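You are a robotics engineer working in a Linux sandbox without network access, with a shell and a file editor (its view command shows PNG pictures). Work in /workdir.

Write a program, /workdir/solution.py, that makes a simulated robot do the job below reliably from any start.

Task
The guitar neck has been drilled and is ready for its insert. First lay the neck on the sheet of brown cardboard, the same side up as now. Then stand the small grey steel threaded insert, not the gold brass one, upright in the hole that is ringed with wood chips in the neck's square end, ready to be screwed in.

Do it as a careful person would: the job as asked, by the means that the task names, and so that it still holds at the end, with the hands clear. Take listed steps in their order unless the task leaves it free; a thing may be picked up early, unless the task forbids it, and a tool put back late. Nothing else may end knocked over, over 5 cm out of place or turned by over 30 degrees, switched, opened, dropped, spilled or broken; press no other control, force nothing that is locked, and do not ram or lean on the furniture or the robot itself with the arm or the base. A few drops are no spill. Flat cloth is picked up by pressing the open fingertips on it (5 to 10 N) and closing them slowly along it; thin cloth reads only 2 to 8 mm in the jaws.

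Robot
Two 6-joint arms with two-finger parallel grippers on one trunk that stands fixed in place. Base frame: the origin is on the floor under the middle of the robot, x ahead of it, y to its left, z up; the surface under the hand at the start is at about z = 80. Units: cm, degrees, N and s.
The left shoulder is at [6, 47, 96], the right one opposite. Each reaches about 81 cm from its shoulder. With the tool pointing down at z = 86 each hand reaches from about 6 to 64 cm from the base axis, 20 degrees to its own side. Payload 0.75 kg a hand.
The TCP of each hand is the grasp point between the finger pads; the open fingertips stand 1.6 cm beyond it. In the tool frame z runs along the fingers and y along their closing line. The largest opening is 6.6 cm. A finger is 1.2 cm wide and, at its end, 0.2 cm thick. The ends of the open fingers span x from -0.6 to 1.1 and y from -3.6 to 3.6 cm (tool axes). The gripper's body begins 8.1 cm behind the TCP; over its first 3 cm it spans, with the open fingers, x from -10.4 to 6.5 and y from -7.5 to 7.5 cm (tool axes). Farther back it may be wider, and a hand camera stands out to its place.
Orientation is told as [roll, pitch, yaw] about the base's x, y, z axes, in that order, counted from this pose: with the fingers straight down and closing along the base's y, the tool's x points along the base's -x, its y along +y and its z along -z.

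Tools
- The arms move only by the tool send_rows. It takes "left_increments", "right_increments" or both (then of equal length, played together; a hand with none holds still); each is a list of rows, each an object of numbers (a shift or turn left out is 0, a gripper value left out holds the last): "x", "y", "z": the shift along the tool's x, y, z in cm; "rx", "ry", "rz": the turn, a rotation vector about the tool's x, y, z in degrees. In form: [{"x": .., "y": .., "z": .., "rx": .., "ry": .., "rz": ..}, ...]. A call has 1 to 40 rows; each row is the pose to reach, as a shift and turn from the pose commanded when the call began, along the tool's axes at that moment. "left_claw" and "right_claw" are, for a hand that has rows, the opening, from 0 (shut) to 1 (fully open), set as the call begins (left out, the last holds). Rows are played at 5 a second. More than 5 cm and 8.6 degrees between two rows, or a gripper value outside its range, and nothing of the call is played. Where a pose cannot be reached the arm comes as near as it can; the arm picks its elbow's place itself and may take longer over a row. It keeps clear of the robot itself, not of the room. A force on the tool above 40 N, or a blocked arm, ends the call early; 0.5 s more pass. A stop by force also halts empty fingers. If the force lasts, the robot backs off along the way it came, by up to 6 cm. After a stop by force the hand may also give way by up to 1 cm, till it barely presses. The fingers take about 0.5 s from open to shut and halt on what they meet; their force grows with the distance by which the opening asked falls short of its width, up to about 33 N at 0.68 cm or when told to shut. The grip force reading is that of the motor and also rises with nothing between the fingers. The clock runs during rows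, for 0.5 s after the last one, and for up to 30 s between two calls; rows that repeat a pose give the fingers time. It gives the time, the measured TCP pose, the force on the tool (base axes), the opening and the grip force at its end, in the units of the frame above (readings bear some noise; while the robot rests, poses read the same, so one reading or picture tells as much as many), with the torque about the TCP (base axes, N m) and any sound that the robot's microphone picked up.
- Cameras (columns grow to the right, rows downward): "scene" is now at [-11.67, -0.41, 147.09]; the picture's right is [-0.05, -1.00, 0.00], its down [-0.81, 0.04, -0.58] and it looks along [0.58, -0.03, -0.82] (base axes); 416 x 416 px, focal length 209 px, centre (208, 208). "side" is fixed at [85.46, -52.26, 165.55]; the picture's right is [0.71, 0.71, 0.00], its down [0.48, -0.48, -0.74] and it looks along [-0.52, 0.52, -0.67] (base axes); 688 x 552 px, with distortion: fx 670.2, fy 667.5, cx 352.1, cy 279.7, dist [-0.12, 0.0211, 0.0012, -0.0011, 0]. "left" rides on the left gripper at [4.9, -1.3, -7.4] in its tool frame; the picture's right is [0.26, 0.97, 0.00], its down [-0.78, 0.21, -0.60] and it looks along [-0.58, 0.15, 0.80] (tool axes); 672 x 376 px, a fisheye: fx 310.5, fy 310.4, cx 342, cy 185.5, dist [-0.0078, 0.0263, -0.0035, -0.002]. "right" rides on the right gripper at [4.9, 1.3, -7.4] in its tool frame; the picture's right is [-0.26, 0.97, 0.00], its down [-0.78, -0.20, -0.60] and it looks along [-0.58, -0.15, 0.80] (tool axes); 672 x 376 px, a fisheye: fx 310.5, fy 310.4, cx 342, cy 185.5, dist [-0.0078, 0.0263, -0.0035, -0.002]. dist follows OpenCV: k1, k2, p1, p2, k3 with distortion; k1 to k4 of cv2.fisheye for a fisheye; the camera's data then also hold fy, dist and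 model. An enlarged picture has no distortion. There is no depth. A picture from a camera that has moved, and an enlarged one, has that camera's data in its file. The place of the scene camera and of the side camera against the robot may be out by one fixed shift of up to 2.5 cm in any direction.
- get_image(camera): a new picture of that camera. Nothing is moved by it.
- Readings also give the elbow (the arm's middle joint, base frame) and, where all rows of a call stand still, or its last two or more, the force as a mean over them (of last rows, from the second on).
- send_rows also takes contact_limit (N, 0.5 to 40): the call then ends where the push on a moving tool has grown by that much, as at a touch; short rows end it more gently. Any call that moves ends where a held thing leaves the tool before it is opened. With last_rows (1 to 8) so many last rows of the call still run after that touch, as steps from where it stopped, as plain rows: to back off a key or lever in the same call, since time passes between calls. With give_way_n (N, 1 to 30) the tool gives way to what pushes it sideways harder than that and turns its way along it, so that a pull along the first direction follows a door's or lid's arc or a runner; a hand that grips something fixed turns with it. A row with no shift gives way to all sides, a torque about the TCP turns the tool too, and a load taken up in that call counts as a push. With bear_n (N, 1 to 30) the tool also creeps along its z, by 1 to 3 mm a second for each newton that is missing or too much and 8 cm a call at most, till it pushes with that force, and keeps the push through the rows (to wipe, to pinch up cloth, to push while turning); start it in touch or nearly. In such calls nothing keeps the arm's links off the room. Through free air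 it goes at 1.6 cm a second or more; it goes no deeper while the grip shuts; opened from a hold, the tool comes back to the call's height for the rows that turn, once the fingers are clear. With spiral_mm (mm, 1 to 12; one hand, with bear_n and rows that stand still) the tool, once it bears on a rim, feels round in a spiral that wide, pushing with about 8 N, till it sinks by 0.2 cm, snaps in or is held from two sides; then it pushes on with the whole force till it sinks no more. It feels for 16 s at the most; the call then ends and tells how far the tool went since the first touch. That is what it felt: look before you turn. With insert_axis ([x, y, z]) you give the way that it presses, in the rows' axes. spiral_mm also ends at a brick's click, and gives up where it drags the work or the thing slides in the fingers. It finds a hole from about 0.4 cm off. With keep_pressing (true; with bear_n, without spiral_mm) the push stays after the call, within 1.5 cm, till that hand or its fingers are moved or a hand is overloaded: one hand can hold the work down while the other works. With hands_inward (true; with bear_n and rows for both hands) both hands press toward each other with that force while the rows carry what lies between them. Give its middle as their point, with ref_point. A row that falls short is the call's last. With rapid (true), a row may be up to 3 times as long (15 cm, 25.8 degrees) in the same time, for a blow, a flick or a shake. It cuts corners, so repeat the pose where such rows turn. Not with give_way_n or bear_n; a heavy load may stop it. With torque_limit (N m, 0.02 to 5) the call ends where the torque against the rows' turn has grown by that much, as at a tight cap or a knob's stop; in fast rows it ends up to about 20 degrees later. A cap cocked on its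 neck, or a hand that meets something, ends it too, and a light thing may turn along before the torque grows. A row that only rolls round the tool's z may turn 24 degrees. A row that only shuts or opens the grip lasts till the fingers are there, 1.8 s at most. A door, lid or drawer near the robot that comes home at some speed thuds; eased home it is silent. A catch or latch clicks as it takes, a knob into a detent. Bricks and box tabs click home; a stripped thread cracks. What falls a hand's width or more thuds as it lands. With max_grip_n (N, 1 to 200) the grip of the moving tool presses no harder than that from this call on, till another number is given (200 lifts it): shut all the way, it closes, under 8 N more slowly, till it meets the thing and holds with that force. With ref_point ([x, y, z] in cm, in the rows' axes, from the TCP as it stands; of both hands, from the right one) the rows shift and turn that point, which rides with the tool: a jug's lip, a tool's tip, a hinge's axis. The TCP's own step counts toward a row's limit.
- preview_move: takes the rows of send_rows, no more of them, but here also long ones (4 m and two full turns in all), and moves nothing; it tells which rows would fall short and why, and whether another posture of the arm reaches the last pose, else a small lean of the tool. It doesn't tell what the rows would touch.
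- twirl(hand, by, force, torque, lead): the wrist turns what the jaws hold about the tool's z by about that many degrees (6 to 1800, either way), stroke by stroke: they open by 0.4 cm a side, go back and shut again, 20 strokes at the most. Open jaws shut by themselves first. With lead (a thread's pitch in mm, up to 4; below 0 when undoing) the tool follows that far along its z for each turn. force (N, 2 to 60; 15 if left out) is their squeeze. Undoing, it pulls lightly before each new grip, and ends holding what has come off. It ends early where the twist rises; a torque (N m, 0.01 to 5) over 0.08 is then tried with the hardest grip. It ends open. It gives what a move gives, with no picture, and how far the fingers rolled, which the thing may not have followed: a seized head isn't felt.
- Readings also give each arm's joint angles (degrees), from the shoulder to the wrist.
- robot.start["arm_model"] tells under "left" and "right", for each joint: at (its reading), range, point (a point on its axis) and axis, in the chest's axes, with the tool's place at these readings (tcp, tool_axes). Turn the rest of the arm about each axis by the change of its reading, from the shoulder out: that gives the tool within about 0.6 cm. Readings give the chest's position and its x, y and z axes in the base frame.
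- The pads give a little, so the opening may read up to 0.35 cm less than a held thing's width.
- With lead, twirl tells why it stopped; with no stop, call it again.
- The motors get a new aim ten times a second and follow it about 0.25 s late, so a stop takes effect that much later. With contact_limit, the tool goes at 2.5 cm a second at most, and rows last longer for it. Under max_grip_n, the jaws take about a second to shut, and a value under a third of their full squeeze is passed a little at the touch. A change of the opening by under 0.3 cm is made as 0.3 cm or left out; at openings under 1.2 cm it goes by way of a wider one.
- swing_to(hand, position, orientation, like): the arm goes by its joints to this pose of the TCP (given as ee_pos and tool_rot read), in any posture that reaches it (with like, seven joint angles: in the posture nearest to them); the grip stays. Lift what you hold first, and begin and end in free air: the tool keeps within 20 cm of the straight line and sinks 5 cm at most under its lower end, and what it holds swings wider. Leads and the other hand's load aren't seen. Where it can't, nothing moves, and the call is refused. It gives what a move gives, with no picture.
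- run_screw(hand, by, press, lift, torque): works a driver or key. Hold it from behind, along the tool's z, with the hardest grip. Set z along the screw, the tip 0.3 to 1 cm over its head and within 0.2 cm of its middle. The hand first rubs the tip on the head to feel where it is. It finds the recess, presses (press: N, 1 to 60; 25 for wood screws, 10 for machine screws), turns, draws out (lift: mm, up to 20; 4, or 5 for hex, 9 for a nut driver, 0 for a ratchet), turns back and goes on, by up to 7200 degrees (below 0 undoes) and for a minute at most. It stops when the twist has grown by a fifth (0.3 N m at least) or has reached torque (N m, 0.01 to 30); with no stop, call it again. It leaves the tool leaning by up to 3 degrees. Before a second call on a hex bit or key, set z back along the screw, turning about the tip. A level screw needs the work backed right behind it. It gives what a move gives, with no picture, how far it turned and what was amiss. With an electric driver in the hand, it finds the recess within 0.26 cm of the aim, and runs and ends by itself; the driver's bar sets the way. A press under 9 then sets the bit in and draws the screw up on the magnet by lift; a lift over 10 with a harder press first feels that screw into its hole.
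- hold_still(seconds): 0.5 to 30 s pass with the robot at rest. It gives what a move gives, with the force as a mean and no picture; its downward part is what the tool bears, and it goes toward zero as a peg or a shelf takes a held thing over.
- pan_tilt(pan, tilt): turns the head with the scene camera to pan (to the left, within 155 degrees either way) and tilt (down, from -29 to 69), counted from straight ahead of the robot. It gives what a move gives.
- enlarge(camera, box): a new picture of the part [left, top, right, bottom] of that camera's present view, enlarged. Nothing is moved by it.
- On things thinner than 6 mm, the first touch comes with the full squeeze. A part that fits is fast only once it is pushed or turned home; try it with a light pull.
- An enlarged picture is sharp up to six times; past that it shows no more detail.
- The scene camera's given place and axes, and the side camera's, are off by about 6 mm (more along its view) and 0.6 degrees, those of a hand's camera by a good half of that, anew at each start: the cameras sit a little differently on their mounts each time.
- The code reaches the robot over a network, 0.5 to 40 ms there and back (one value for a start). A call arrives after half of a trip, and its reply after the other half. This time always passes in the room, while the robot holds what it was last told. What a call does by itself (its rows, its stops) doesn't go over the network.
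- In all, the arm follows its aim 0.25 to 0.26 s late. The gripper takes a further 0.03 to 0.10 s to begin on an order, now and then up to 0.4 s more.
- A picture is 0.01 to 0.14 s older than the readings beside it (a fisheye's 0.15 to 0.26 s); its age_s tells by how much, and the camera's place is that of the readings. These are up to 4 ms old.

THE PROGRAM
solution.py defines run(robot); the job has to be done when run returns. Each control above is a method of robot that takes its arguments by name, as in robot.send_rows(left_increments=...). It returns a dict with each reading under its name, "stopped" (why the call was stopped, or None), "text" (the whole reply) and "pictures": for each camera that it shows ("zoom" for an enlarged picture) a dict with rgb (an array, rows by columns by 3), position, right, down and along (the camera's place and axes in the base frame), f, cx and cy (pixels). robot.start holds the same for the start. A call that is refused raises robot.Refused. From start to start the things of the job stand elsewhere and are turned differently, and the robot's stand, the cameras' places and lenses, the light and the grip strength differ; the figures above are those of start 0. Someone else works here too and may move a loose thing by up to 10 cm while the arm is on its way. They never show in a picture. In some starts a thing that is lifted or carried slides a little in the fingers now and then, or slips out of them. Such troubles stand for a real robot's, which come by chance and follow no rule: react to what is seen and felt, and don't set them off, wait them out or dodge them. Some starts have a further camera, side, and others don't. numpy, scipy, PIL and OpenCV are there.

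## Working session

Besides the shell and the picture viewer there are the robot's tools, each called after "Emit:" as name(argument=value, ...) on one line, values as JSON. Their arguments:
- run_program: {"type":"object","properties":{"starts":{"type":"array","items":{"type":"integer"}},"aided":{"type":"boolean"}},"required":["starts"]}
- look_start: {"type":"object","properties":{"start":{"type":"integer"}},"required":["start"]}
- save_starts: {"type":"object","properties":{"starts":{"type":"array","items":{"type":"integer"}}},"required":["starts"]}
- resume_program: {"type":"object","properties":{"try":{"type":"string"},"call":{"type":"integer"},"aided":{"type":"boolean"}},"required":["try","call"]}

Start 0 reads:
time_s: 0.0
left_ee_pos: [31.78, 15.64, 102.73]
left_tool_rot: [0.5, 0.4, -0.1]
left_wrist_force: [0.4, 0.6, -0.5]
left_moment: [0.02, -0.03, -0.03]
left_opening: 6.59
left_grasp_force: 0.0
left_joint angles: [50.6, 9.6, 0.0, 84.0, 0.0, 87.0, 50.4]
left_elbow: [12.91, 38.59, 124.58]
right_ee_pos: [33.49, -11.35, 97.82]
right_tool_rot: [-0.4, 0.4, 0.0]
right_wrist_force: [0.6, -0.5, -0.5]
right_moment: [0.04, 0.03, 0.0]
right_opening: 6.59
right_grasp_force: 0.1
right_joint angles: [52.3, 19.3, 0.0, 79.3, 0.2, 81.9, 52.2]
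right_elbow: [15.51, -34.69, 122.29]
chest position: [0.01, -0.0, 96.0]
chest axes: [[1.0, -0.0002, 0.0], [0.0002, 1.0, 0.0], [0.0, 0.0, 1.0]]
head pan, tilt: [-2.6, 54.6]
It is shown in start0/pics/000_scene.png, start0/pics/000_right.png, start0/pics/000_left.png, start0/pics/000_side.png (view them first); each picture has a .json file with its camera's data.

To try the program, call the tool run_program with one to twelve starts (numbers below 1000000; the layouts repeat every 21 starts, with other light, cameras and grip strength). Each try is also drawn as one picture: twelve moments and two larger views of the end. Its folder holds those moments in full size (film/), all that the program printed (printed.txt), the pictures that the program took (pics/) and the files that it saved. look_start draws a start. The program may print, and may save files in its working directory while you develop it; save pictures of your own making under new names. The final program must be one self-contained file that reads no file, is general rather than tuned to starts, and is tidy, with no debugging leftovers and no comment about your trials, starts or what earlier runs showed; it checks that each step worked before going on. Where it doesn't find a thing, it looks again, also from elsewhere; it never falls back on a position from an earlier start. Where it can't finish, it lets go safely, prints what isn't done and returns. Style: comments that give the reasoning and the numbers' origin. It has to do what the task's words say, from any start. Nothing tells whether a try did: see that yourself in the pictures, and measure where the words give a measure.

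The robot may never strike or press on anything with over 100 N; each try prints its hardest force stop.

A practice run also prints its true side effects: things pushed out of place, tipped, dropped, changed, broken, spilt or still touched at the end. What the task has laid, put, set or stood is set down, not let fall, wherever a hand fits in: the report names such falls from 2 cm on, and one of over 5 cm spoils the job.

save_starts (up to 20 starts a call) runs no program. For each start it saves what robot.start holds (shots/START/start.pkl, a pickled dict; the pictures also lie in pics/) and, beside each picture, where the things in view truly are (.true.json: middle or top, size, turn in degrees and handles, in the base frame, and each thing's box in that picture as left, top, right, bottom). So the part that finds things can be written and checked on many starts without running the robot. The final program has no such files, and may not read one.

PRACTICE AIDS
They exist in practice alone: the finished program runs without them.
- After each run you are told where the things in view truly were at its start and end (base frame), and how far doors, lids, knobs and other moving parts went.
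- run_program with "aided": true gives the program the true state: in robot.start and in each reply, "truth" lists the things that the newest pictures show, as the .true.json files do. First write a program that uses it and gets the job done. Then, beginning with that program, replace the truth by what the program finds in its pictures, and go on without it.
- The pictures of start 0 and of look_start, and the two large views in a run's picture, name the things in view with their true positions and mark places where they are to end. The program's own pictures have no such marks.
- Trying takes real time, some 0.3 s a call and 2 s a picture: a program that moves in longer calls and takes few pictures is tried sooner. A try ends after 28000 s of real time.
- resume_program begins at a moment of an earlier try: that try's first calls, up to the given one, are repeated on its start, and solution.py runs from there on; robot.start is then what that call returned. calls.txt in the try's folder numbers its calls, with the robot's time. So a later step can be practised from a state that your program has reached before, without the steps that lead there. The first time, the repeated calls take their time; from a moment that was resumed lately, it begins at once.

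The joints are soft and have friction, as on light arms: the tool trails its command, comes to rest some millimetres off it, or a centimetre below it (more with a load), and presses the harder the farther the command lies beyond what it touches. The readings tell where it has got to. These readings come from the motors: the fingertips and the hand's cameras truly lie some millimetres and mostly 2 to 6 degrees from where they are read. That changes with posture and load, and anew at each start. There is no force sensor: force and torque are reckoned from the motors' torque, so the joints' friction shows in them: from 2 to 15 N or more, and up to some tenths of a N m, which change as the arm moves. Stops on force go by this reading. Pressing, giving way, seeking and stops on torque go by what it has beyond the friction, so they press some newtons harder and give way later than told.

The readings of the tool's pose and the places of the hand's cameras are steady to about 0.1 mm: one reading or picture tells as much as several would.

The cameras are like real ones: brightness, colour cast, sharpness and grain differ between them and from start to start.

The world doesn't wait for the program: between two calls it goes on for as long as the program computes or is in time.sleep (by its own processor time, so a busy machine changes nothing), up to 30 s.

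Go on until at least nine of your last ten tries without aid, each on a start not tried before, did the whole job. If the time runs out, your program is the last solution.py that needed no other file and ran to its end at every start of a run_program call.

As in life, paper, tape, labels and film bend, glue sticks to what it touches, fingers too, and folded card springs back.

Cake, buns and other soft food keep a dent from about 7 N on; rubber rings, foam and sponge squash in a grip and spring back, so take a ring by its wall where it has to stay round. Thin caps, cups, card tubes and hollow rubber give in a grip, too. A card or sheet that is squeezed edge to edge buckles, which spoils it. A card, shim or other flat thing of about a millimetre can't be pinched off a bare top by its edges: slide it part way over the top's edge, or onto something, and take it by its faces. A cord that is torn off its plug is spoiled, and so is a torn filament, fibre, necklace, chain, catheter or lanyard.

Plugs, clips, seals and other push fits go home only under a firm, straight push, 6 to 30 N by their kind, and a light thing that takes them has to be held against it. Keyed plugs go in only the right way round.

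```bash
cd /workdir; ls -laR . | head -50; for f in start0/pics/*.json; do echo $f; cat $f; echo; done; nproc; free -g; python3 -V
```

```text
.:
total 16
drwxr-xr-x  4 agent agent 4096 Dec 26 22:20 .
drwxr-xr-x 22 root  root  4096 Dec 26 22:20 ..
drwxr-xr-x  2 agent agent 4096 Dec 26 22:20 pics
drwxr-xr-x  3 agent agent 4096 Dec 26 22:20 start0

./pics:
total 8
drwxr-xr-x 2 agent agent 4096 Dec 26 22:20 .
drwxr-xr-x 4 agent agent 4096 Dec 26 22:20 ..

./start0:
total 12
drwxr-xr-x 3 agent agent 4096 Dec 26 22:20 .
drwxr-xr-x 4 agent agent 4096 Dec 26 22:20 ..
drwxr-xr-x 2 agent agent 4096 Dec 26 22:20 pics

./start0/pics:
total 1552
drwxr-xr-x 2 agent agent   4096 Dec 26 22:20 .
drwxr-xr-x 3 agent agent   4096 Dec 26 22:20 ..
-rw-r--r-- 1 agent agent    268 Jan  1  1970 000_left.json
-rw-r--r-- 1 agent agent 364434 Jan  1  1970 000_left.png
-rw-r--r-- 1 agent agent    275 Jan  1  1970 000_right.json
-rw-r--r-- 1 agent agent 388096 Jan  1  1970 000_right.png
-rw-r--r-- 1 agent agent    196 Jan  1  1970 000_scene.json
-rw-r--r-- 1 agent agent 246841 Jan  1  1970 000_scene.png
-rw-r--r-- 1 agent agent    271 Jan  1  1970 000_side.json
-rw-r--r-- 1 agent agent 560295 Jan  1  1970 000_side.png
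start0/pics/000_left.json
{"position": [26.95, 14.39, 110.1], "right": [-0.2545, 0.967, 0.011], "down": [0.78, 0.1985, 0.5934], "along": [0.5716, 0.1596, -0.8049], "f": 310.5, "cx": 342.0, "cy": 185.5, "fy": 310.4, "dist": [-0.0078, 0.0263, -0.0035, -0.002], "model": "fisheye", "age_s": 0.164}
start0/pics/000_right.json
{"position": [28.72, -10.07, 105.27], "right": [0.2547, 0.967, -0.0063], "down": [0.7807, -0.2018, 0.5914], "along": [0.5706, -0.1555, -0.8064], "f": 310.5, "cx": 342.0, "cy": 185.5, "fy": 310.4, "dist": [-0.0078, 0.0263, -0.0035, -0.002], "model": "fisheye", "age_s": 0.188}
start0/pics/000_scene.json
{"position": [-11.67, -0.41, 147.09], "right": [-0.0453, -0.999, 0.0], "down": [-0.8145, 0.0369, -0.579], "along": [0.5784, -0.0262, -0.8153], "f": 209.1, "cx": 208.0, "cy": 208.0, "age_s": 0.102}
start0/pics/000_side.json
{"position": [85.46, -52.26, 165.55], "right": [0.7064, 0.7078, 0.0], "down": [0.4768, -0.4759, -0.739], "along": [-0.523, 0.5221, -0.6737], "f": 670.2, "cx": 352.1, "cy": 279.7, "fy": 667.5, "dist": [-0.12, 0.0211, 0.0012, -0.0011, 0], "model": "radial", "age_s": 0.091}
2
               total        used        free      shared  buff/cache   available
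Mem:               3           0           3           0           0           3
Swap:              0           0           0
Python 3.13.15
```

View /workdir/start0/pics/000_scene.png

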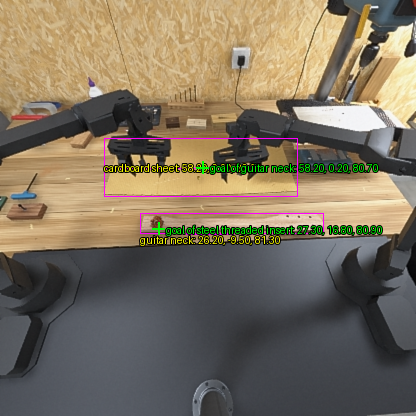

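View /workdir/start0/pics/000_right.png

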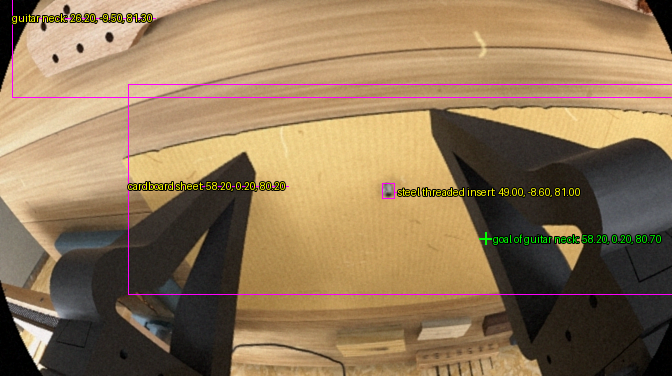

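View /workdir/start0/pics/000_left.png

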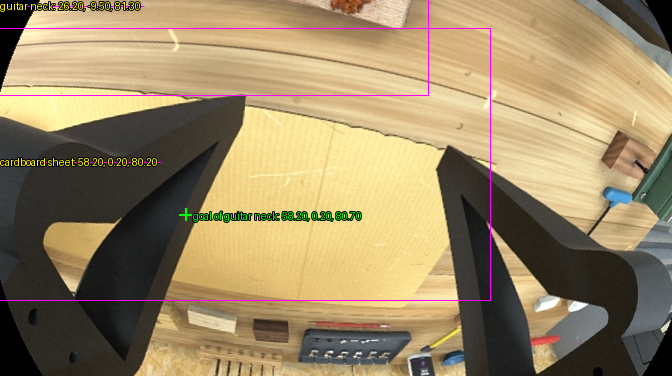

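View /workdir/start0/pics/000_side.png

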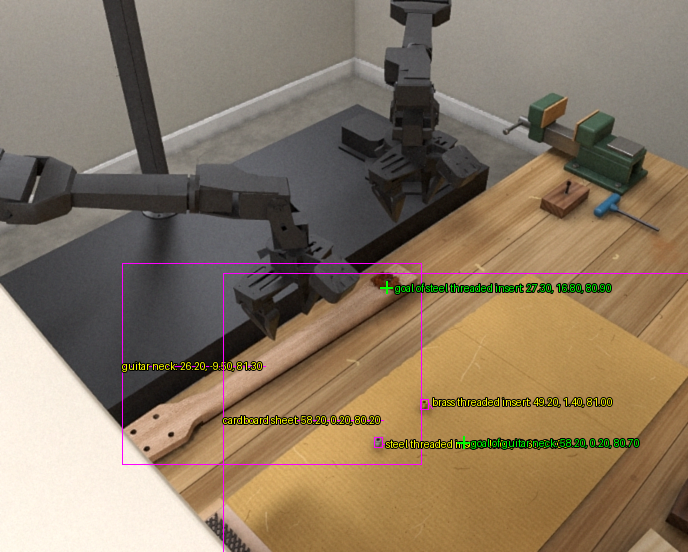

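Emit:
save_starts(starts=[0,1,2,3,4,5,6,7,8,9,10,11,12,13,14,15,16,17,18,19])

```text
shots/0: start.pkl, pics/000_scene.true.json, pics/000_right.true.json, pics/000_left.true.json, pics/000_side.true.json
shots/1: start.pkl, pics/000_scene.true.json, pics/000_right.true.json, pics/000_left.true.json, pics/000_side.true.json
shots/2: start.pkl, pics/000_scene.true.json, pics/000_right.true.json, pics/000_left.true.json, pics/000_side.true.json
shots/3: start.pkl, pics/000_scene.true.json, pics/000_right.true.json, pics/000_left.true.json, pics/000_side.true.json
shots/4: start.pkl, pics/000_scene.true.json, pics/000_right.true.json, pics/000_left.true.json, pics/000_side.true.json
shots/5: start.pkl, pics/000_scene.true.json, pics/000_right.true.json, pics/000_left.true.json, pics/000_side.true.json
shots/6: start.pkl, pics/000_scene.true.json, pics/000_right.true.json, pics/000_left.true.json, pics/000_side.true.json
shots/7: start.pkl, pics/000_scene.true.json, pics/000_right.true.json, pics/000_left.true.json, pics/000_side.true.json
shots/8: start.pkl, pics/000_scene.true.json, pics/000_right.true.json, pics/000_left.true.json, pics/000_side.true.json
shots/9: start.pkl, pics/000_scene.true.json, pics/000_right.true.json, pics/000_left.true.json, pics/000_side.true.json
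shots/10: start.pkl, pics/000_scene.true.json, pics/000_right.true.json, pics/000_left.true.json, pics/000_side.true.json
shots/11: start.pkl, pics/000_scene.true.json, pics/000_right.true.json, pics/000_left.true.json, pics/000_side.true.json
shots/12: start.pkl, pics/000_scene.true.json, pics/000_right.true.json, pics/000_left.true.json, pics/000_side.true.json
shots/13: start.pkl, pics/000_scene.true.json, pics/000_right.true.json, pics/000_left.true.json, pics/000_side.true.json
shots/14: start.pkl, pics/000_scene.true.json, pics/000_right.true.json, pics/000_left.true.json, pics/000_side.true.json
shots/15: start.pkl, pics/000_scene.true.json, pics/000_right.true.json, pics/000_left.true.json, pics/000_side.true.json
shots/16: start.pkl, pics/000_scene.true.json, pics/000_right.true.json, pics/000_left.true.json, pics/000_side.true.json
shots/17: start.pkl, pics/000_scene.true.json, pics/000_right.true.json, pics/000_left.true.json, pics/000_side.true.json
shots/18: start.pkl, pics/000_scene.true.json, pics/000_right.true.json, pics/000_left.true.json, pics/000_side.true.json
shots/19: start.pkl, pics/000_scene.true.json, pics/000_right.true.json, pics/000_left.true.json, pics/000_side.true.json
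```

Emit:
save_starts(starts=[20,21,22,23,24,25,26,27,28,29,30,31,32,33,34,35,36,37,38,39])

```text
shots/20: start.pkl, pics/000_scene.true.json, pics/000_right.true.json, pics/000_left.true.json, pics/000_side.true.json
shots/21: start.pkl, pics/000_scene.true.json, pics/000_right.true.json, pics/000_left.true.json, pics/000_side.true.json
shots/22: start.pkl, pics/000_scene.true.json, pics/000_right.true.json, pics/000_left.true.json, pics/000_side.true.json
shots/23: start.pkl, pics/000_scene.true.json, pics/000_right.true.json, pics/000_left.true.json, pics/000_side.true.json
shots/24: start.pkl, pics/000_scene.true.json, pics/000_right.true.json, pics/000_left.true.json, pics/000_side.true.json
shots/25: start.pkl, pics/000_scene.true.json, pics/000_right.true.json, pics/000_left.true.json, pics/000_side.true.json
shots/26: start.pkl, pics/000_scene.true.json, pics/000_right.true.json, pics/000_left.true.json, pics/000_side.true.json
shots/27: start.pkl, pics/000_scene.true.json, pics/000_right.true.json, pics/000_left.true.json, pics/000_side.true.json
shots/28: start.pkl, pics/000_scene.true.json, pics/000_right.true.json, pics/000_left.true.json, pics/000_side.true.json
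shots/29: start.pkl, pics/000_scene.true.json, pics/000_right.true.json, pics/000_left.true.json, pics/000_side.true.json
shots/30: start.pkl, pics/000_scene.true.json, pics/000_right.true.json, pics/000_left.true.json, pics/000_side.true.json
shots/31: start.pkl, pics/000_scene.true.json, pics/000_right.true.json, pics/000_left.true.json, pics/000_side.true.json
shots/32: start.pkl, pics/000_scene.true.json, pics/000_right.true.json, pics/000_left.true.json, pics/000_side.true.json
shots/33: start.pkl, pics/000_scene.true.json, pics/000_right.true.json, pics/000_left.true.json, pics/000_side.true.json
shots/34: start.pkl, pics/000_scene.true.json, pics/000_right.true.json, pics/000_left.true.json, pics/000_side.true.json
shots/35: start.pkl, pics/000_scene.true.json, pics/000_right.true.json, pics/000_left.true.json, pics/000_side.true.json
shots/36: start.pkl, pics/000_scene.true.json, pics/000_right.true.json, pics/000_left.true.json, pics/000_side.true.json
shots/37: start.pkl, pics/000_scene.true.json, pics/000_right.true.json, pics/000_left.true.json, pics/000_side.true.json
shots/38: start.pkl, pics/000_scene.true.json, pics/000_right.true.json, pics/000_left.true.json, pics/000_side.true.json
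shots/39: start.pkl, pics/000_scene.true.json, pics/000_right.true.json, pics/000_left.true.json, pics/000_side.true.json
```

```bash
cd /workdir; ls shots/0 shots/0/pics; for f in shots/0/pics/*.true.json; do echo $f; cat $f; echo; done; python3 -c "
import pickle
s=pickle.load(open('shots/0/start.pkl','rb'))
for k,v in s.items():
    if k=='pictures':
        for c,p in v.items(): print(c,{a:(b if a!='rgb' else b.shape) for a,b in p.items()})
    else: print(k,repr(v))
"
```

```text
shots/0:
pics
start.pkl

shots/0/pics:
000_left.json
000_left.png
000_left.true.json
000_right.json
000_right.png
000_right.true.json
000_scene.json
000_scene.png
000_scene.true.json
000_side.json
000_side.png
000_side.true.json
shots/0/pics/000_left.true.json
{"time_s": 0.0, "things": [{"name": "guitar neck", "centre": [26.2, -9.5, 81.3], "size": [64.1, 7.4, 2.7], "yaw": -92.0, "tilt": 0, "foot_top_z": [80.0, 82.7], "box": [-10, -135, 428, 95]}, {"name": "cardboard sheet", "centre": [58.2, 0.2, 80.2], "size": [78.0, 35.0, 0.4], "yaw": 88.0, "tilt": 0, "foot_top_z": [80.0, 80.4], "box": [-13, 28, 490, 300]}, {"name": "steel threaded insert", "centre": [49.0, -8.6, 81.0], "size": [1.2, 1.2, 1.3], "yaw": 88.0, "tilt": 0, "foot_top_z": [80.4, 81.7]}, {"name": "neck heel hole", "top": [27.3, 16.8, 80.9], "size": [1.1, 1.1], "yaw": -92.0}, {"name": "brass threaded insert", "centre": [49.2, 1.4, 81.0], "size": [1.2, 1.2, 1.3], "yaw": 88.0, "tilt": 0, "foot_top_z": [80.4, 81.7]}]}
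shots/0/pics/000_right.true.json
{"time_s": 0.0, "things": [{"name": "guitar neck", "centre": [26.2, -9.5, 81.3], "size": [64.1, 7.4, 2.7], "yaw": -92.0, "tilt": 0, "foot_top_z": [80.0, 82.7], "box": [12, -59, 695, 97]}, {"name": "cardboard sheet", "centre": [58.2, 0.2, 80.2], "size": [78.0, 35.0, 0.4], "yaw": 88.0, "tilt": 0, "foot_top_z": [80.0, 80.4], "box": [128, 84, 697, 294]}, {"name": "steel threaded insert", "centre": [49.0, -8.6, 81.0], "size": [1.2, 1.2, 1.3], "yaw": 88.0, "tilt": 0, "foot_top_z": [80.4, 81.7], "box": [382, 183, 394, 198]}, {"name": "neck heel hole", "top": [27.3, 16.8, 80.9], "size": [1.1, 1.1], "yaw": -92.0}, {"name": "brass threaded insert", "centre": [49.2, 1.4, 81.0], "size": [1.2, 1.2, 1.3], "yaw": 88.0, "tilt": 0, "foot_top_z": [80.4, 81.7]}]}
shots/0/pics/000_scene.true.json
{"time_s": 0.0, "things": [{"name": "guitar neck", "centre": [26.2, -9.5, 81.3], "size": [64.1, 7.4, 2.7], "yaw": -92.0, "tilt": 0, "foot_top_z": [80.0, 82.7], "box": [140, 213, 323, 233]}, {"name": "cardboard sheet", "centre": [58.2, 0.2, 80.2], "size": [78.0, 35.0, 0.4], "yaw": 88.0, "tilt": 0, "foot_top_z": [80.0, 80.4], "box": [104, 138, 297, 196]}, {"name": "steel threaded insert", "centre": [49.0, -8.6, 81.0], "size": [1.2, 1.2, 1.3], "yaw": 88.0, "tilt": 0, "foot_top_z": [80.4, 81.7]}, {"name": "neck heel hole", "top": [27.3, 16.8, 80.9], "size": [1.1, 1.1], "yaw": -92.0}, {"name": "brass threaded insert", "centre": [49.2, 1.4, 81.0], "size": [1.2, 1.2, 1.3], "yaw": 88.0, "tilt": 0, "foot_top_z": [80.4, 81.7]}]}
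shots/0/pics/000_side.true.json
{"time_s": 0.0, "things": [{"name": "guitar neck", "centre": [26.2, -9.5, 81.3], "size": [64.1, 7.4, 2.7], "yaw": -92.0, "tilt": 0, "foot_top_z": [80.0, 82.7], "box": [122, 263, 421, 464]}, {"name": "cardboard sheet", "centre": [58.2, 0.2, 80.2], "size": [78.0, 35.0, 0.4], "yaw": 88.0, "tilt": 0, "foot_top_z": [80.0, 80.4], "box": [223, 273, 691, 571]}, {"name": "steel threaded insert", "centre": [49.0, -8.6, 81.0], "size": [1.2, 1.2, 1.3], "yaw": 88.0, "tilt": 0, "foot_top_z": [80.4, 81.7], "box": [374, 437, 382, 447]}, {"name": "neck heel hole", "top": [27.3, 16.8, 80.9], "size": [1.1, 1.1], "yaw": -92.0}, {"name": "brass threaded insert", "centre": [49.2, 1.4, 81.0], "size": [1.2, 1.2, 1.3], "yaw": 88.0, "tilt": 0, "foot_top_z": [80.4, 81.7], "box": [420, 399, 428, 409]}]}
stopped None
text 'time_s: 0.0\nleft_ee_pos: [31.78, 15.64, 102.73]\nleft_tool_rot: [0.5, 0.4, -0.1]\nleft_wrist_force: [0.4, 0.6, -0.5]\nleft_moment: [0.02, -0.03, -0.03]\nleft_opening: 6.59\nleft_grasp_force: 0.0\nleft_joint angles: [50.6, 9.6, 0.0, 84.0, 0.0, 87.0, 50.4]\nleft_elbow: [12.91, 38.59, 124.58]\nright_ee_pos: [33.49, -11.35, 97.82]\nright_tool_rot: [-0.4, 0.4, 0.0]\nright_wrist_force: [0.6, -0.5, -0.5]\nright_moment: [0.04, 0.03, 0.0]\nright_opening: 6.59\nright_grasp_force: 0.1\nright_joint angles: [52.3, 19.3, 0.0, 79.3, 0.2, 81.9, 52.2]\nright_elbow: [15.51, -34.69, 122.29]\nchest position: [0.01, -0.0, 96.0]\nchest axes: [[1.0, -0.0002, 0.0], [0.0002, 1.0, 0.0], [0.0, 0.0, 1.0]]\nhead pan, tilt: [-2.6, 54.6]'
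time_s 0.0
left_ee_pos [31.78, 15.64, 102.73]
left_tool_rot [0.5, 0.4, -0.1]
left_wrist_force [0.4, 0.6, -0.5]
left_moment [0.02, -0.03, -0.03]
left_opening 6.59
left_grasp_force 0.0
left_joint angles [50.6, 9.6, 0.0, 84.0, 0.0, 87.0, 50.4]
left_elbow [12.91, 38.59, 124.58]
right_ee_pos [33.49, -11.35, 97.82]
right_tool_rot [-0.4, 0.4, 0.0]
right_wrist_force [0.6, -0.5, -0.5]
right_moment [0.04, 0.03, 0.0]
right_opening 6.59
right_grasp_force 0.1
right_joint angles [52.3, 19.3, 0.0, 79.3, 0.2, 81.9, 52.2]
right_elbow [15.51, -34.69, 122.29]
chest position [0.01, -0.0, 96.0]
chest axes [[1.0, -0.0002, 0.0], [0.0002, 1.0, 0.0], [0.0, 0.0, 1.0]]
head pan, tilt [-2.6, 54.6]
scene {'position': array([-11.67,  -0.41, 147.09]), 'right': array([-0.0453, -0.999 ,  0.    ]), 'down': array([-0.8145,  0.0369, -0.579 ]), 'along': array([ 0.5784, -0.0262, -0.8153]), 'f': 209.1, 'cx': 208.0, 'cy': 208.0, 'age_s': 0.102, 'rgb': (416, 416, 3)}
right {'position': array([ 28.72, -10.07, 105.27]), 'right': array([ 0.2547,  0.967 , -0.0063]), 'down': array([ 0.7807, -0.2018,  0.5914]), 'along': array([ 0.5706, -0.1555, -0.8064]), 'f': 310.5, 'cx': 342.0, 'cy': 185.5, 'fy': 310.4, 'dist': array([-0.0078,  0.0263, -0.0035, -0.002 ]), 'model': 'fisheye', 'age_s': 0.188, 'rgb': (376, 672, 3)}
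left {'position': array([ 26.95,  14.39, 110.1 ]), 'right': array([-0.2545,  0.967 ,  0.011 ]), 'down': array([0.78  , 0.1985, 0.5934]), 'along': array([ 0.5716,  0.1596, -0.8049]), 'f': 310.5, 'cx': 342.0, 'cy': 185.5, 'fy': 310.4, 'dist': array([-0.0078,  0.0263, -0.0035, -0.002 ]), 'model': 'fisheye', 'age_s': 0.164, 'rgb': (376, 672, 3)}
side {'position': array([ 85.46, -52.26, 165.55]), 'right': array([0.7064, 0.7078, 0.    ]), 'down': array([ 0.4768, -0.4759, -0.739 ]), 'along': array([-0.523 ,  0.5221, -0.6737]), 'f': 670.2, 'cx': 352.1, 'cy': 279.7, 'fy': 667.5, 'dist': array([-0.12  ,  0.0211,  0.0012, -0.0011,  0.    ]), 'model': 'radial', 'age_s': 0.091, 'rgb': (552, 688, 3)}
arm_model {'left': {'at': [50.58, 9.59, 0.0, 84.02, 0.02, 87.0, 50.43], 'range': [[-175.0, 175.0], [-104.0, 70.0], [0.0, 0.0], [2.0, 178.0], [-175.0, 175.0], [-105.0, 126.0], [-175.0, 175.0]], 'point': [[6.0, 47.0, -4.8], [6.0, 47.0, 0.0], [6.0, 47.0, 0.0], [12.9, 38.6, 28.59], [25.58, 23.18, 27.33], [31.92, 15.48, 26.7], [31.84, 15.56, 16.22]], 'axis': [[0.0, 0.0, -1.0], [0.7725, 0.635, 0.0], [0.0, 0.0, 0.0], [0.7725, 0.635, 0.0], [-0.6338, 0.7709, 0.063], [0.7725, 0.6351, -0.0004], [0.0071, -0.008, 0.9999]], 'slides': [False, False, False, False, False, False, False], 'tcp': [31.78, 15.64, 6.73], 'tool_axes': [[-1.0, 0.0017, 0.0063], [0.0018, 1.0, 0.008], [-0.0063, 0.008, -0.9999]]}, 'right': {'at': [52.31, 19.34, 0.0, 79.34, 0.16, 81.91, 52.18], 'range': [[-175.0, 175.0], [-104.0, 70.0], [0.0, 0.0], [2.0, 178.0], [-175.0, 175.0], [-105.0, 126.0], [-175.0, 175.0]], 'point': [[6.0, -47.0, -4.81], [6.0, -47.0, 0.0], [6.0, -47.0, 0.0], [15.51, -34.69, 26.33], [27.6, -19.04, 23.31], [33.64, -11.22, 21.8], [33.55, -11.29, 11.33]], 'axis': [[0.0, 0.0, 1.0], [-0.7914, 0.6113, 0.0], [0.0, 0.0,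 0.0], [-0.7914, 0.6113, 0.0], [0.6043, 0.7823, -0.151], [-0.7911, 0.6117, 0.0027], [-0.0085, -0.0066, -0.9999]], 'slides': [False, False, False, False, False, False, False], 'tcp': [33.48, -11.35, 1.83], 'tool_axes': [[-1.0, -0.001, 0.0077], [-0.0011, 1.0, -0.0066], [-0.0077, -0.0066, -0.9999]]}}
```

```bash
cd /workdir; python3 -c "
import pickle,json,glob
for i in range(40):
    s=pickle.load(open(f'shots/{i}/start.pkl','rb'))
    T={}
    for f in glob.glob(f'shots/{i}/pics/*.true.json'):
        for t in json.load(open(f))['things']: T[t['name']]=t
    n=T['guitar neck'];c=T['cardboard sheet'];st=T.get('steel threaded insert');b=T.get('brass threaded insert');h=T['neck heel hole']
    print(i,'N',n['centre'],n['yaw'],n['size'],'C',c['centre'],c['yaw'],c['size'][:2],'S',st['centre'],st['tilt'],'B',b and b['centre'],'H',h['top'],len(T),'side' in s['pictures'])
for i in range(0,40,3):
    s=pickle.load(open(f'shots/{i}/start.pkl','rb'))
    print(i,s['left_ee_pos'],s['right_ee_pos'],s['chest position'],s['head pan, tilt'],s['pictures']['scene']['position'],s['pictures']['scene']['f'],s['pictures']['left']['f'],s['pictures']['left']['rgb'].shape)
"
```

```text
0 N [26.2, -9.5, 81.3] -92.0 [64.1, 7.4, 2.7] C [58.2, 0.2, 80.2] 88.0 [78.0, 35.0] S [49.0, -8.6, 81.0] 0 B [49.2, 1.4, 81.0] H [27.3, 16.8, 80.9] 5 True
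1 N [36.5, -13.4, 81.3] -90.0 [64.1, 7.4, 2.7] C [62.2, 8.5, 80.2] 91.0 [78.0, 35.0] S [53.4, -0.7, 81.0] 0 B [53.2, 9.3, 81.0] H [36.5, 13.0, 80.9] 6 True
2 N [23.9, 39.6, 81.3] 89.0 [64.1, 7.4, 2.7] C [55.6, 5.2, 80.2] 92.0 [78.0, 35.0] S [46.9, -4.1, 81.0] 0 B [46.6, 5.9, 81.0] H [23.7, 13.3, 80.9] 8 True
3 N [31.5, -18.4, 81.3] -90.0 [64.1, 7.4, 2.7] C [55.5, 5.5, 80.2] 90.0 [78.0, 35.0] S [46.5, -3.5, 81.0] 0 B [46.5, 6.5, 81.0] H [31.5, 8.0, 80.9] 6 True
4 N [31.5, -8.4, 81.3] -90.0 [64.1, 7.4, 2.7] C [56.1, 4.9, 80.2] -89.0 [78.0, 35.0] S [64.9, 14.1, 81.0] 0 B [65.1, 4.1, 81.0] H [31.5, 18.0, 80.9] 5 True
5 N [31.5, 32.0, 81.3] 89.0 [64.1, 7.4, 2.7] C [62.3, 5.9, 80.2] 96.0 [78.0, 35.0] S [54.3, -4.0, 81.0] 0 B [53.2, 5.9, 81.0] H [31.0, 5.7, 80.9] 6 True
6 N [31.3, -27.1, 81.3] -84.0 [64.1, 7.4, 2.7] C [59.8, 6.2, 80.2] 95.0 [78.0, 35.0] S [51.5, -3.5, 81.0] 0 B [50.7, 6.5, 81.0] H [28.7, -0.9, 80.9] 12 True
7 N [28.5, -12.5, 81.3] -91.0 [64.1, 7.4, 2.7] C [55.9, 11.5, 80.2] -86.0 [78.0, 35.0] S [64.3, 21.1, 81.0] 0 B [64.9, 11.1, 81.0] H [28.8, 13.9, 80.9] 7 True
8 N [30.6, -7.5, 81.3] -91.0 [64.1, 7.4, 2.7] C [54.0, 8.0, 80.2] -90.0 [78.0, 35.0] S [63.0, 17.0, 81.0] 0 B [63.0, 7.0, 81.0] H [31.2, 18.8, 80.9] 7 True
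9 N [26.6, -19.5, 81.3] -97.0 [64.1, 7.4, 2.7] C [54.0, 8.0, 80.2] -90.0 [78.0, 35.0] S [63.0, 17.0, 81.0] 0 B [63.0, 7.0, 81.0] H [29.9, 6.6, 80.9] 5 True
10 N [31.5, -23.4, 81.3] -90.0 [64.1, 7.4, 2.7] C [58.3, 0.8, 80.2] -96.0 [78.0, 35.0] S [68.2, 8.8, 81.0] 0 B [67.2, -1.1, 81.0] H [31.5, 3.0, 80.9] 5 True
11 N [24.1, -24.3, 81.3] -87.0 [64.1, 7.4, 2.7] C [57.0, -4.4, 80.2] -93.0 [78.0, 35.0] S [66.4, 4.1, 81.0] 0 B [65.9, -5.8, 81.0] H [22.6, 2.0, 80.9] 10 True
12 N [31.5, -18.4, 81.3] -90.0 [64.1, 7.4, 2.7] C [55.2, 8.4, 80.2] 88.0 [78.0, 35.0] S [45.9, -0.3, 81.0] 0 B [46.2, 9.7, 81.0] H [31.5, 8.0, 80.9] 5 True
13 N [33.3, -24.7, 81.3] -93.0 [64.1, 7.4, 2.7] C [59.5, -3.0, 80.2] 92.0 [78.0, 35.0] S [50.9, -12.4, 81.0] 0 B [50.5, -2.4, 81.0] H [34.5, 1.6, 80.9] 6 True
14 N [27.5, -6.0, 81.3] -96.0 [64.1, 7.4, 2.7] C [54.0, 8.0, 80.2] -90.0 [78.0, 35.0] S [63.0, 17.0, 81.0] 0 B [63.0, 7.0, 81.0] H [30.2, 20.2, 80.9] 9 True
15 N [26.8, -19.5, 81.3] -95.0 [64.1, 7.4, 2.7] C [54.0, 8.0, 80.2] -90.0 [78.0, 35.0] S [63.0, 17.0, 81.0] 0 B [63.0, 7.0, 81.0] H [29.1, 6.8, 80.9] 5 True
16 N [31.5, -18.4, 81.3] -90.0 [64.1, 7.4, 2.7] C [57.7, 6.3, 80.2] 90.0 [78.0, 35.0] S [48.6, -2.6, 81.0] 0 B [48.7, 7.4, 81.0] H [31.5, 8.0, 80.9] 5 True
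17 N [28.1, 20.2, 81.3] 96.0 [64.1, 7.4, 2.7] C [57.8, 0.4, 80.2] -84.0 [78.0, 35.0] S [65.8, 10.3, 81.0] 0 B [66.9, 0.3, 81.0] H [30.8, -6.0, 80.9] 6 True
18 N [32.8, 24.7, 81.3] 83.0 [64.1, 7.4, 2.7] C [61.4, 6.2, 80.2] -91.0 [78.0, 35.0] S [70.6, 15.0, 81.0] 0 B [70.4, 5.0, 81.0] H [29.7, -1.5, 80.9] 5 True
19 N [28.0, -18.7, 81.3] -82.0 [64.1, 7.4, 2.7] C [58.7, 6.8, 80.2] 88.0 [78.0, 35.0] S [49.4, -1.9, 81.0] 0 B [49.7, 8.1, 81.0] H [24.2, 7.4, 80.9] 5 True
20 N [31.5, -18.4, 81.3] -90.0 [64.1, 7.4, 2.7] C [59.0, 3.5, 80.2] 91.0 [78.0, 35.0] S [50.2, -5.7, 81.0] 0 B [50.0, 4.3, 81.0] H [31.5, 8.0, 80.9] 7 True
21 N [26.2, -9.5, 81.3] -92.0 [64.1, 7.4, 2.7] C [58.2, 0.2, 80.2] 88.0 [78.0, 35.0] S [49.0, -8.6, 81.0] 0 B [49.2, 1.4, 81.0] H [27.3, 16.8, 80.9] 5 True
22 N [36.5, -13.4, 81.3] -90.0 [64.1, 7.4, 2.7] C [62.2, 8.5, 80.2] 91.0 [78.0, 35.0] S [53.4, -0.7, 81.0] 0 B [53.2, 9.3, 81.0] H [36.5, 13.0, 80.9] 6 True
23 N [23.9, 39.6, 81.3] 89.0 [64.1, 7.4, 2.7] C [55.6, 5.2, 80.2] 92.0 [78.0, 35.0] S [46.9, -4.1, 81.0] 0 B [46.6, 5.9, 81.0] H [23.7, 13.3, 80.9] 8 True
24 N [31.5, -18.4, 81.3] -90.0 [64.1, 7.4, 2.7] C [55.5, 5.5, 80.2] 90.0 [78.0, 35.0] S [46.5, -3.5, 81.0] 0 B [46.5, 6.5, 81.0] H [31.5, 8.0, 80.9] 6 True
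25 N [31.5, -8.4, 81.3] -90.0 [64.1, 7.4, 2.7] C [56.1, 4.9, 80.2] -89.0 [78.0, 35.0] S [64.9, 14.1, 81.0] 0 B [65.1, 4.1, 81.0] H [31.5, 18.0, 80.9] 6 True
26 N [31.5, 32.0, 81.3] 89.0 [64.1, 7.4, 2.7] C [62.3, 5.9, 80.2] 96.0 [78.0, 35.0] S [54.3, -4.0, 81.0] 0 B [53.2, 6.0, 81.0] H [31.0, 5.7, 80.9] 10 True
27 N [31.3, -27.1, 81.3] -84.0 [64.1, 7.4, 2.7] C [59.8, 6.2, 80.2] 94.0 [78.0, 35.0] S [51.5, -3.5, 81.0] 0 B [50.8, 6.5, 81.0] H [28.7, -0.9, 80.9] 8 True
28 N [28.5, -12.4, 81.3] -91.0 [64.1, 7.4, 2.7] C [55.9, 11.5, 80.2] -86.0 [78.0, 35.0] S [64.3, 21.1, 81.0] 0 B [64.9, 11.1, 81.0] H [28.8, 13.9, 80.9] 6 True
29 N [30.6, -7.5, 81.3] -91.0 [64.1, 7.4, 2.7] C [54.0, 8.0, 80.2] -90.0 [78.0, 35.0] S [63.0, 17.0, 81.0] 0 B [63.0, 7.0, 81.0] H [31.2, 18.8, 80.9] 9 True
30 N [26.6, -19.5, 81.3] -97.0 [64.1, 7.4, 2.7] C [54.0, 8.0, 80.2] -90.0 [78.0, 35.0] S [63.0, 17.0, 81.0] 0 B [63.0, 7.0, 81.0] H [29.9, 6.6, 80.9] 6 True
31 N [31.5, -23.4, 81.3] -90.0 [64.1, 7.4, 2.7] C [58.3, 0.8, 80.2] -96.0 [78.0, 35.0] S [68.2, 8.8, 81.0] 0 B None H [31.5, 3.0, 80.9] 5 True
32 N [24.1, -24.3, 81.3] -87.0 [64.1, 7.4, 2.7] C [57.0, -4.4, 80.2] -93.0 [78.0, 35.0] S [66.4, 4.1, 81.0] 0 B [65.9, -5.8, 81.0] H [22.6, 2.0, 80.9] 5 True
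33 N [31.5, -18.4, 81.3] -90.0 [64.1, 7.4, 2.7] C [55.2, 8.4, 80.2] 88.0 [78.0, 35.0] S [45.9, -0.3, 81.0] 0 B [46.2, 9.7, 81.0] H [31.5, 8.0, 80.9] 5 True
34 N [33.3, -24.7, 81.3] -93.0 [64.1, 7.4, 2.7] C [59.5, -3.0, 80.2] 92.0 [78.0, 35.0] S [50.9, -12.4, 81.0] 0 B [50.5, -2.4, 81.0] H [34.5, 1.6, 80.9] 6 True
35 N [27.5, -6.0, 81.3] -96.0 [64.1, 7.4, 2.7] C [54.0, 8.0, 80.2] -90.0 [78.0, 35.0] S [63.0, 17.0, 81.0] 0 B [63.0, 7.0, 81.0] H [30.2, 20.2, 80.9] 5 True
36 N [26.8, -19.5, 81.3] -95.0 [64.1, 7.4, 2.7] C [54.0, 8.0, 80.2] -90.0 [78.0, 35.0] S [63.0, 17.0, 81.0] 0 B [63.0, 7.0, 81.0] H [29.1, 6.8, 80.9] 7 True
37 N [31.5, -18.4, 81.3] -90.0 [64.1, 7.4, 2.7] C [57.7, 6.3, 80.2] 90.0 [78.0, 35.0] S [48.6, -2.6, 81.0] 0 B [48.7, 7.4, 81.0] H [31.5, 8.0, 80.9] 5 True
38 N [28.1, 20.2, 81.3] 96.0 [64.1, 7.4, 2.7] C [57.8, 0.4, 80.2] -84.0 [78.0, 35.0] S [65.8, 10.3, 81.0] 0 B [66.9, 0.3, 81.0] H [30.8, -6.0, 80.9] 6 True
39 N [32.8, 24.7, 81.3] 83.0 [64.1, 7.4, 2.7] C [61.4, 6.2, 80.2] -91.0 [78.0, 35.0] S [70.6, 15.0, 81.0] 0 B [70.4, 5.0, 81.0] H [29.7, -1.5, 80.9] 10 True
0 [31.78, 15.64, 102.73] [33.49, -11.35, 97.82] [0.01, -0.0, 96.0] [-2.6, 54.6] [-11.67  -0.41 147.09] 209.1 310.5 (376, 672, 3)
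3 [31.97, 15.28, 103.0] [27.05, -10.35, 108.63] [-0.01, 0.01, 96.0] [-5.0, 55.6] [-11.84  -0.78 146.94] 175.0 310.5 (376, 672, 3)
6 [34.04, 9.6, 97.71] [42.58, -30.29, 103.25] [0.01, 0.01, 96.0] [-6.3, 55.0] [-11.78  -0.98 147.02] 215.2 310.5 (376, 672, 3)
9 [37.72, 18.05, 101.12] [33.81, -10.4, 101.92] [-0.02, -0.0, 96.01] [-4.1, 52.9] [-11.43  -0.66 147.37] 195.2 310.5 (376, 672, 3)
12 [33.43, 11.57, 97.76] [33.75, -10.76, 104.6] [0.01, 0.0, 95.99] [-3.8, 42.0] [-10.07  -0.71 149.27] 167.8 310.5 (376, 672, 3)
15 [35.48, 22.23, 102.68] [34.41, -8.28, 103.37] [0.0, -0.01, 96.0] [-6.2, 53.0] [-11.48  -1.01 147.35] 173.6 310.5 (376, 672, 3)
18 [32.15, 26.89, 110.43] [35.12, -4.07, 97.61] [0.0, -0.01, 95.99] [11.4, 48.8] [-11.04   1.94 148.06] 201.6 310.5 (376, 672, 3)
21 [33.2, 12.33, 102.29] [31.92, -15.23, 105.3] [-0.0, -0.0, 96.0] [-4.1, 61.5] [-12.76  -0.56 146.07] 191.2 310.5 (376, 672, 3)
24 [27.3, 9.83, 105.94] [31.97, -15.16, 104.94] [0.0, -0.0, 95.99] [-5.5, 46.3] [-10.59  -0.96 148.49] 190.7 310.5 (376, 672, 3)
27 [34.11, 9.44, 97.71] [36.18, -21.04, 104.95] [-0.04, -0.02, 96.01] [-6.6, 44.4] [-10.38  -1.19 148.83] 157.1 310.5 (376, 672, 3)
30 [30.27, 18.44, 108.82] [27.27, -9.96, 106.98] [0.0, -0.0, 96.01] [-4.0, 51.7] [-11.27  -0.65 147.56] 200.1 310.5 (376, 672, 3)
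33 [31.21, 16.81, 107.42] [32.51, -14.08, 101.35] [-0.01, 0.0, 95.99] [-3.4, 41.2] [ -9.97  -0.64 149.43] 160.7 310.5 (376, 672, 3)
36 [37.89, 17.8, 97.79] [34.25, -8.91, 100.44] [0.01, 0.01, 96.0] [-4.0, 53.4] [-11.52  -0.63 147.29] 178.3 310.5 (376, 672, 3)
39 [41.55, 33.6, 100.03] [34.37, -8.39, 101.86] [0.0, 0.01, 96.0] [13.9, 50.8] [-11.4    2.3  147.72] 204.9 310.5 (376, 672, 3)
```

```bash
cd /workdir; mkdir -p v; python3 -c "
import pickle,cv2,numpy as np
ims=[]
for i in range(12):
    s=pickle.load(open(f'shots/{i}/start.pkl','rb'))
    im=s['pictures']['scene']['rgb'][:,:,::-1].copy()
    cv2.putText(im,str(i),(5,400),0,1,(0,0,255),2)
    ims.append(im)
cv2.imwrite('v/m.png',np.vstack([np.hstack(ims[r*4:r*4+4]) for r in range(3)]))
"
```

```text
(no output)
```

View /workdir/v/m.png

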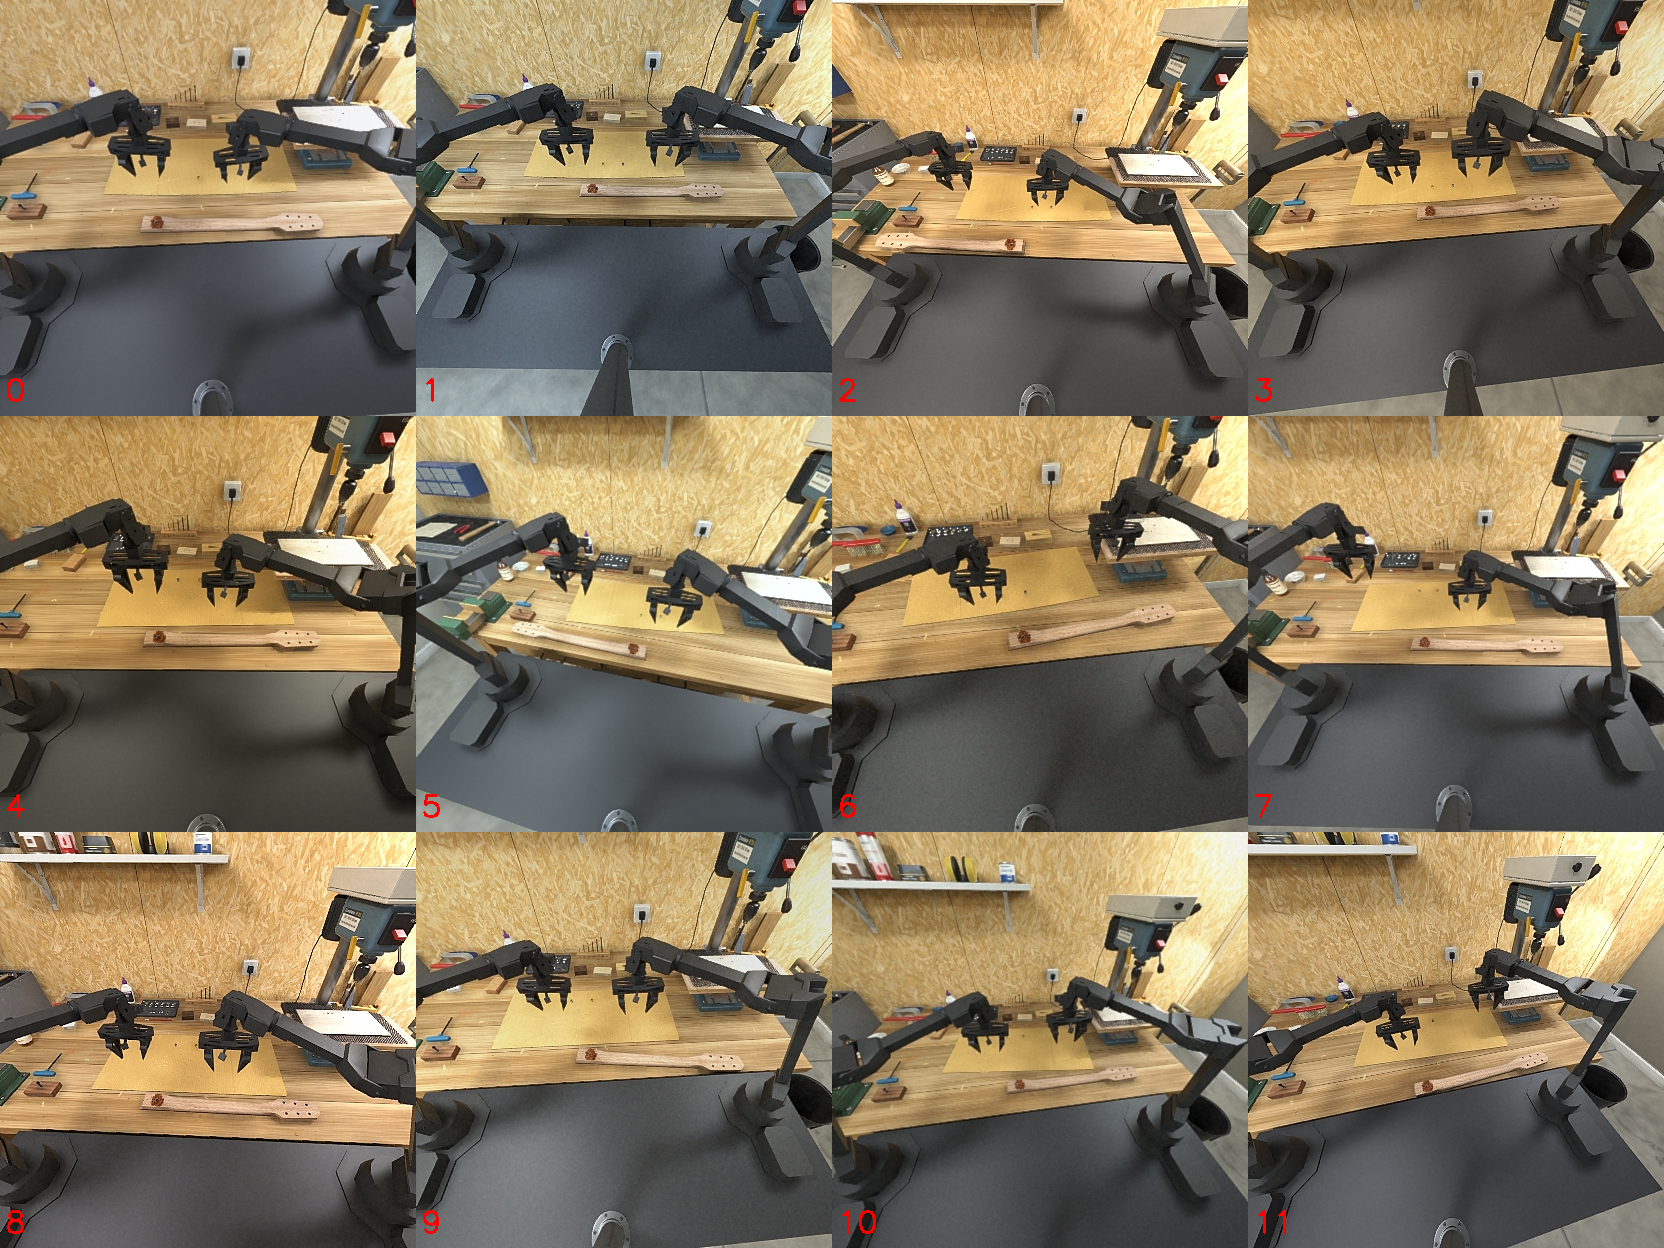

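```bash
cd /workdir; cat > solution.py <<'EOF'
import numpy as np, pickle
def show(tag,r):
    print('---',tag); print(r['text'])
def run(robot):
    T={t['name']:t for t in robot.start['truth']} if isinstance(robot.start['truth'],list) else robot.start['truth']
    print(T)
    h=T['neck heel hole']['top']; s=T['steel threaded insert']['centre']; b=T['brass threaded insert']['centre']
    r=robot.enlarge(camera='scene',box=[130,170,340,260]); show('enl',r); print(r.keys(), {k:v for k,v in r['pictures']['zoom'].items() if k!='rgb'}, r['pictures']['zoom']['rgb'].shape)
    r=robot.swing_to(hand='left',position=[h[0],h[1],88],orientation=[0,0,0]); show('swing',r)
    r=robot.get_image(camera='left')
    r=robot.enlarge(camera='left',box=[270,110,420,260]); print({k:v for k,v in r['pictures']['zoom'].items() if k!='rgb'}, r['pictures']['zoom']['rgb'].shape)
    r=robot.swing_to(hand='right',position=[s[0],s[1],85],orientation=[0,0,0]); show('swing',r)
    r=robot.get_image(camera='right')
    r=robot.enlarge(camera='right',box=[290,110,400,220])
    r=robot.send_rows(right_increments=[{'y':2*i} for i in range(1,6)]); show('rows',r); print(r['pictures'].keys())
    r=robot.enlarge(camera='right',box=[290,110,400,220])
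    r=robot.hold_still(seconds=1); show('hold',r)
    r=robot.preview_move(right_increments=[{'x':-30}]); show('prev',r); print(r.keys())
EOF
```

```text
(no output)
```

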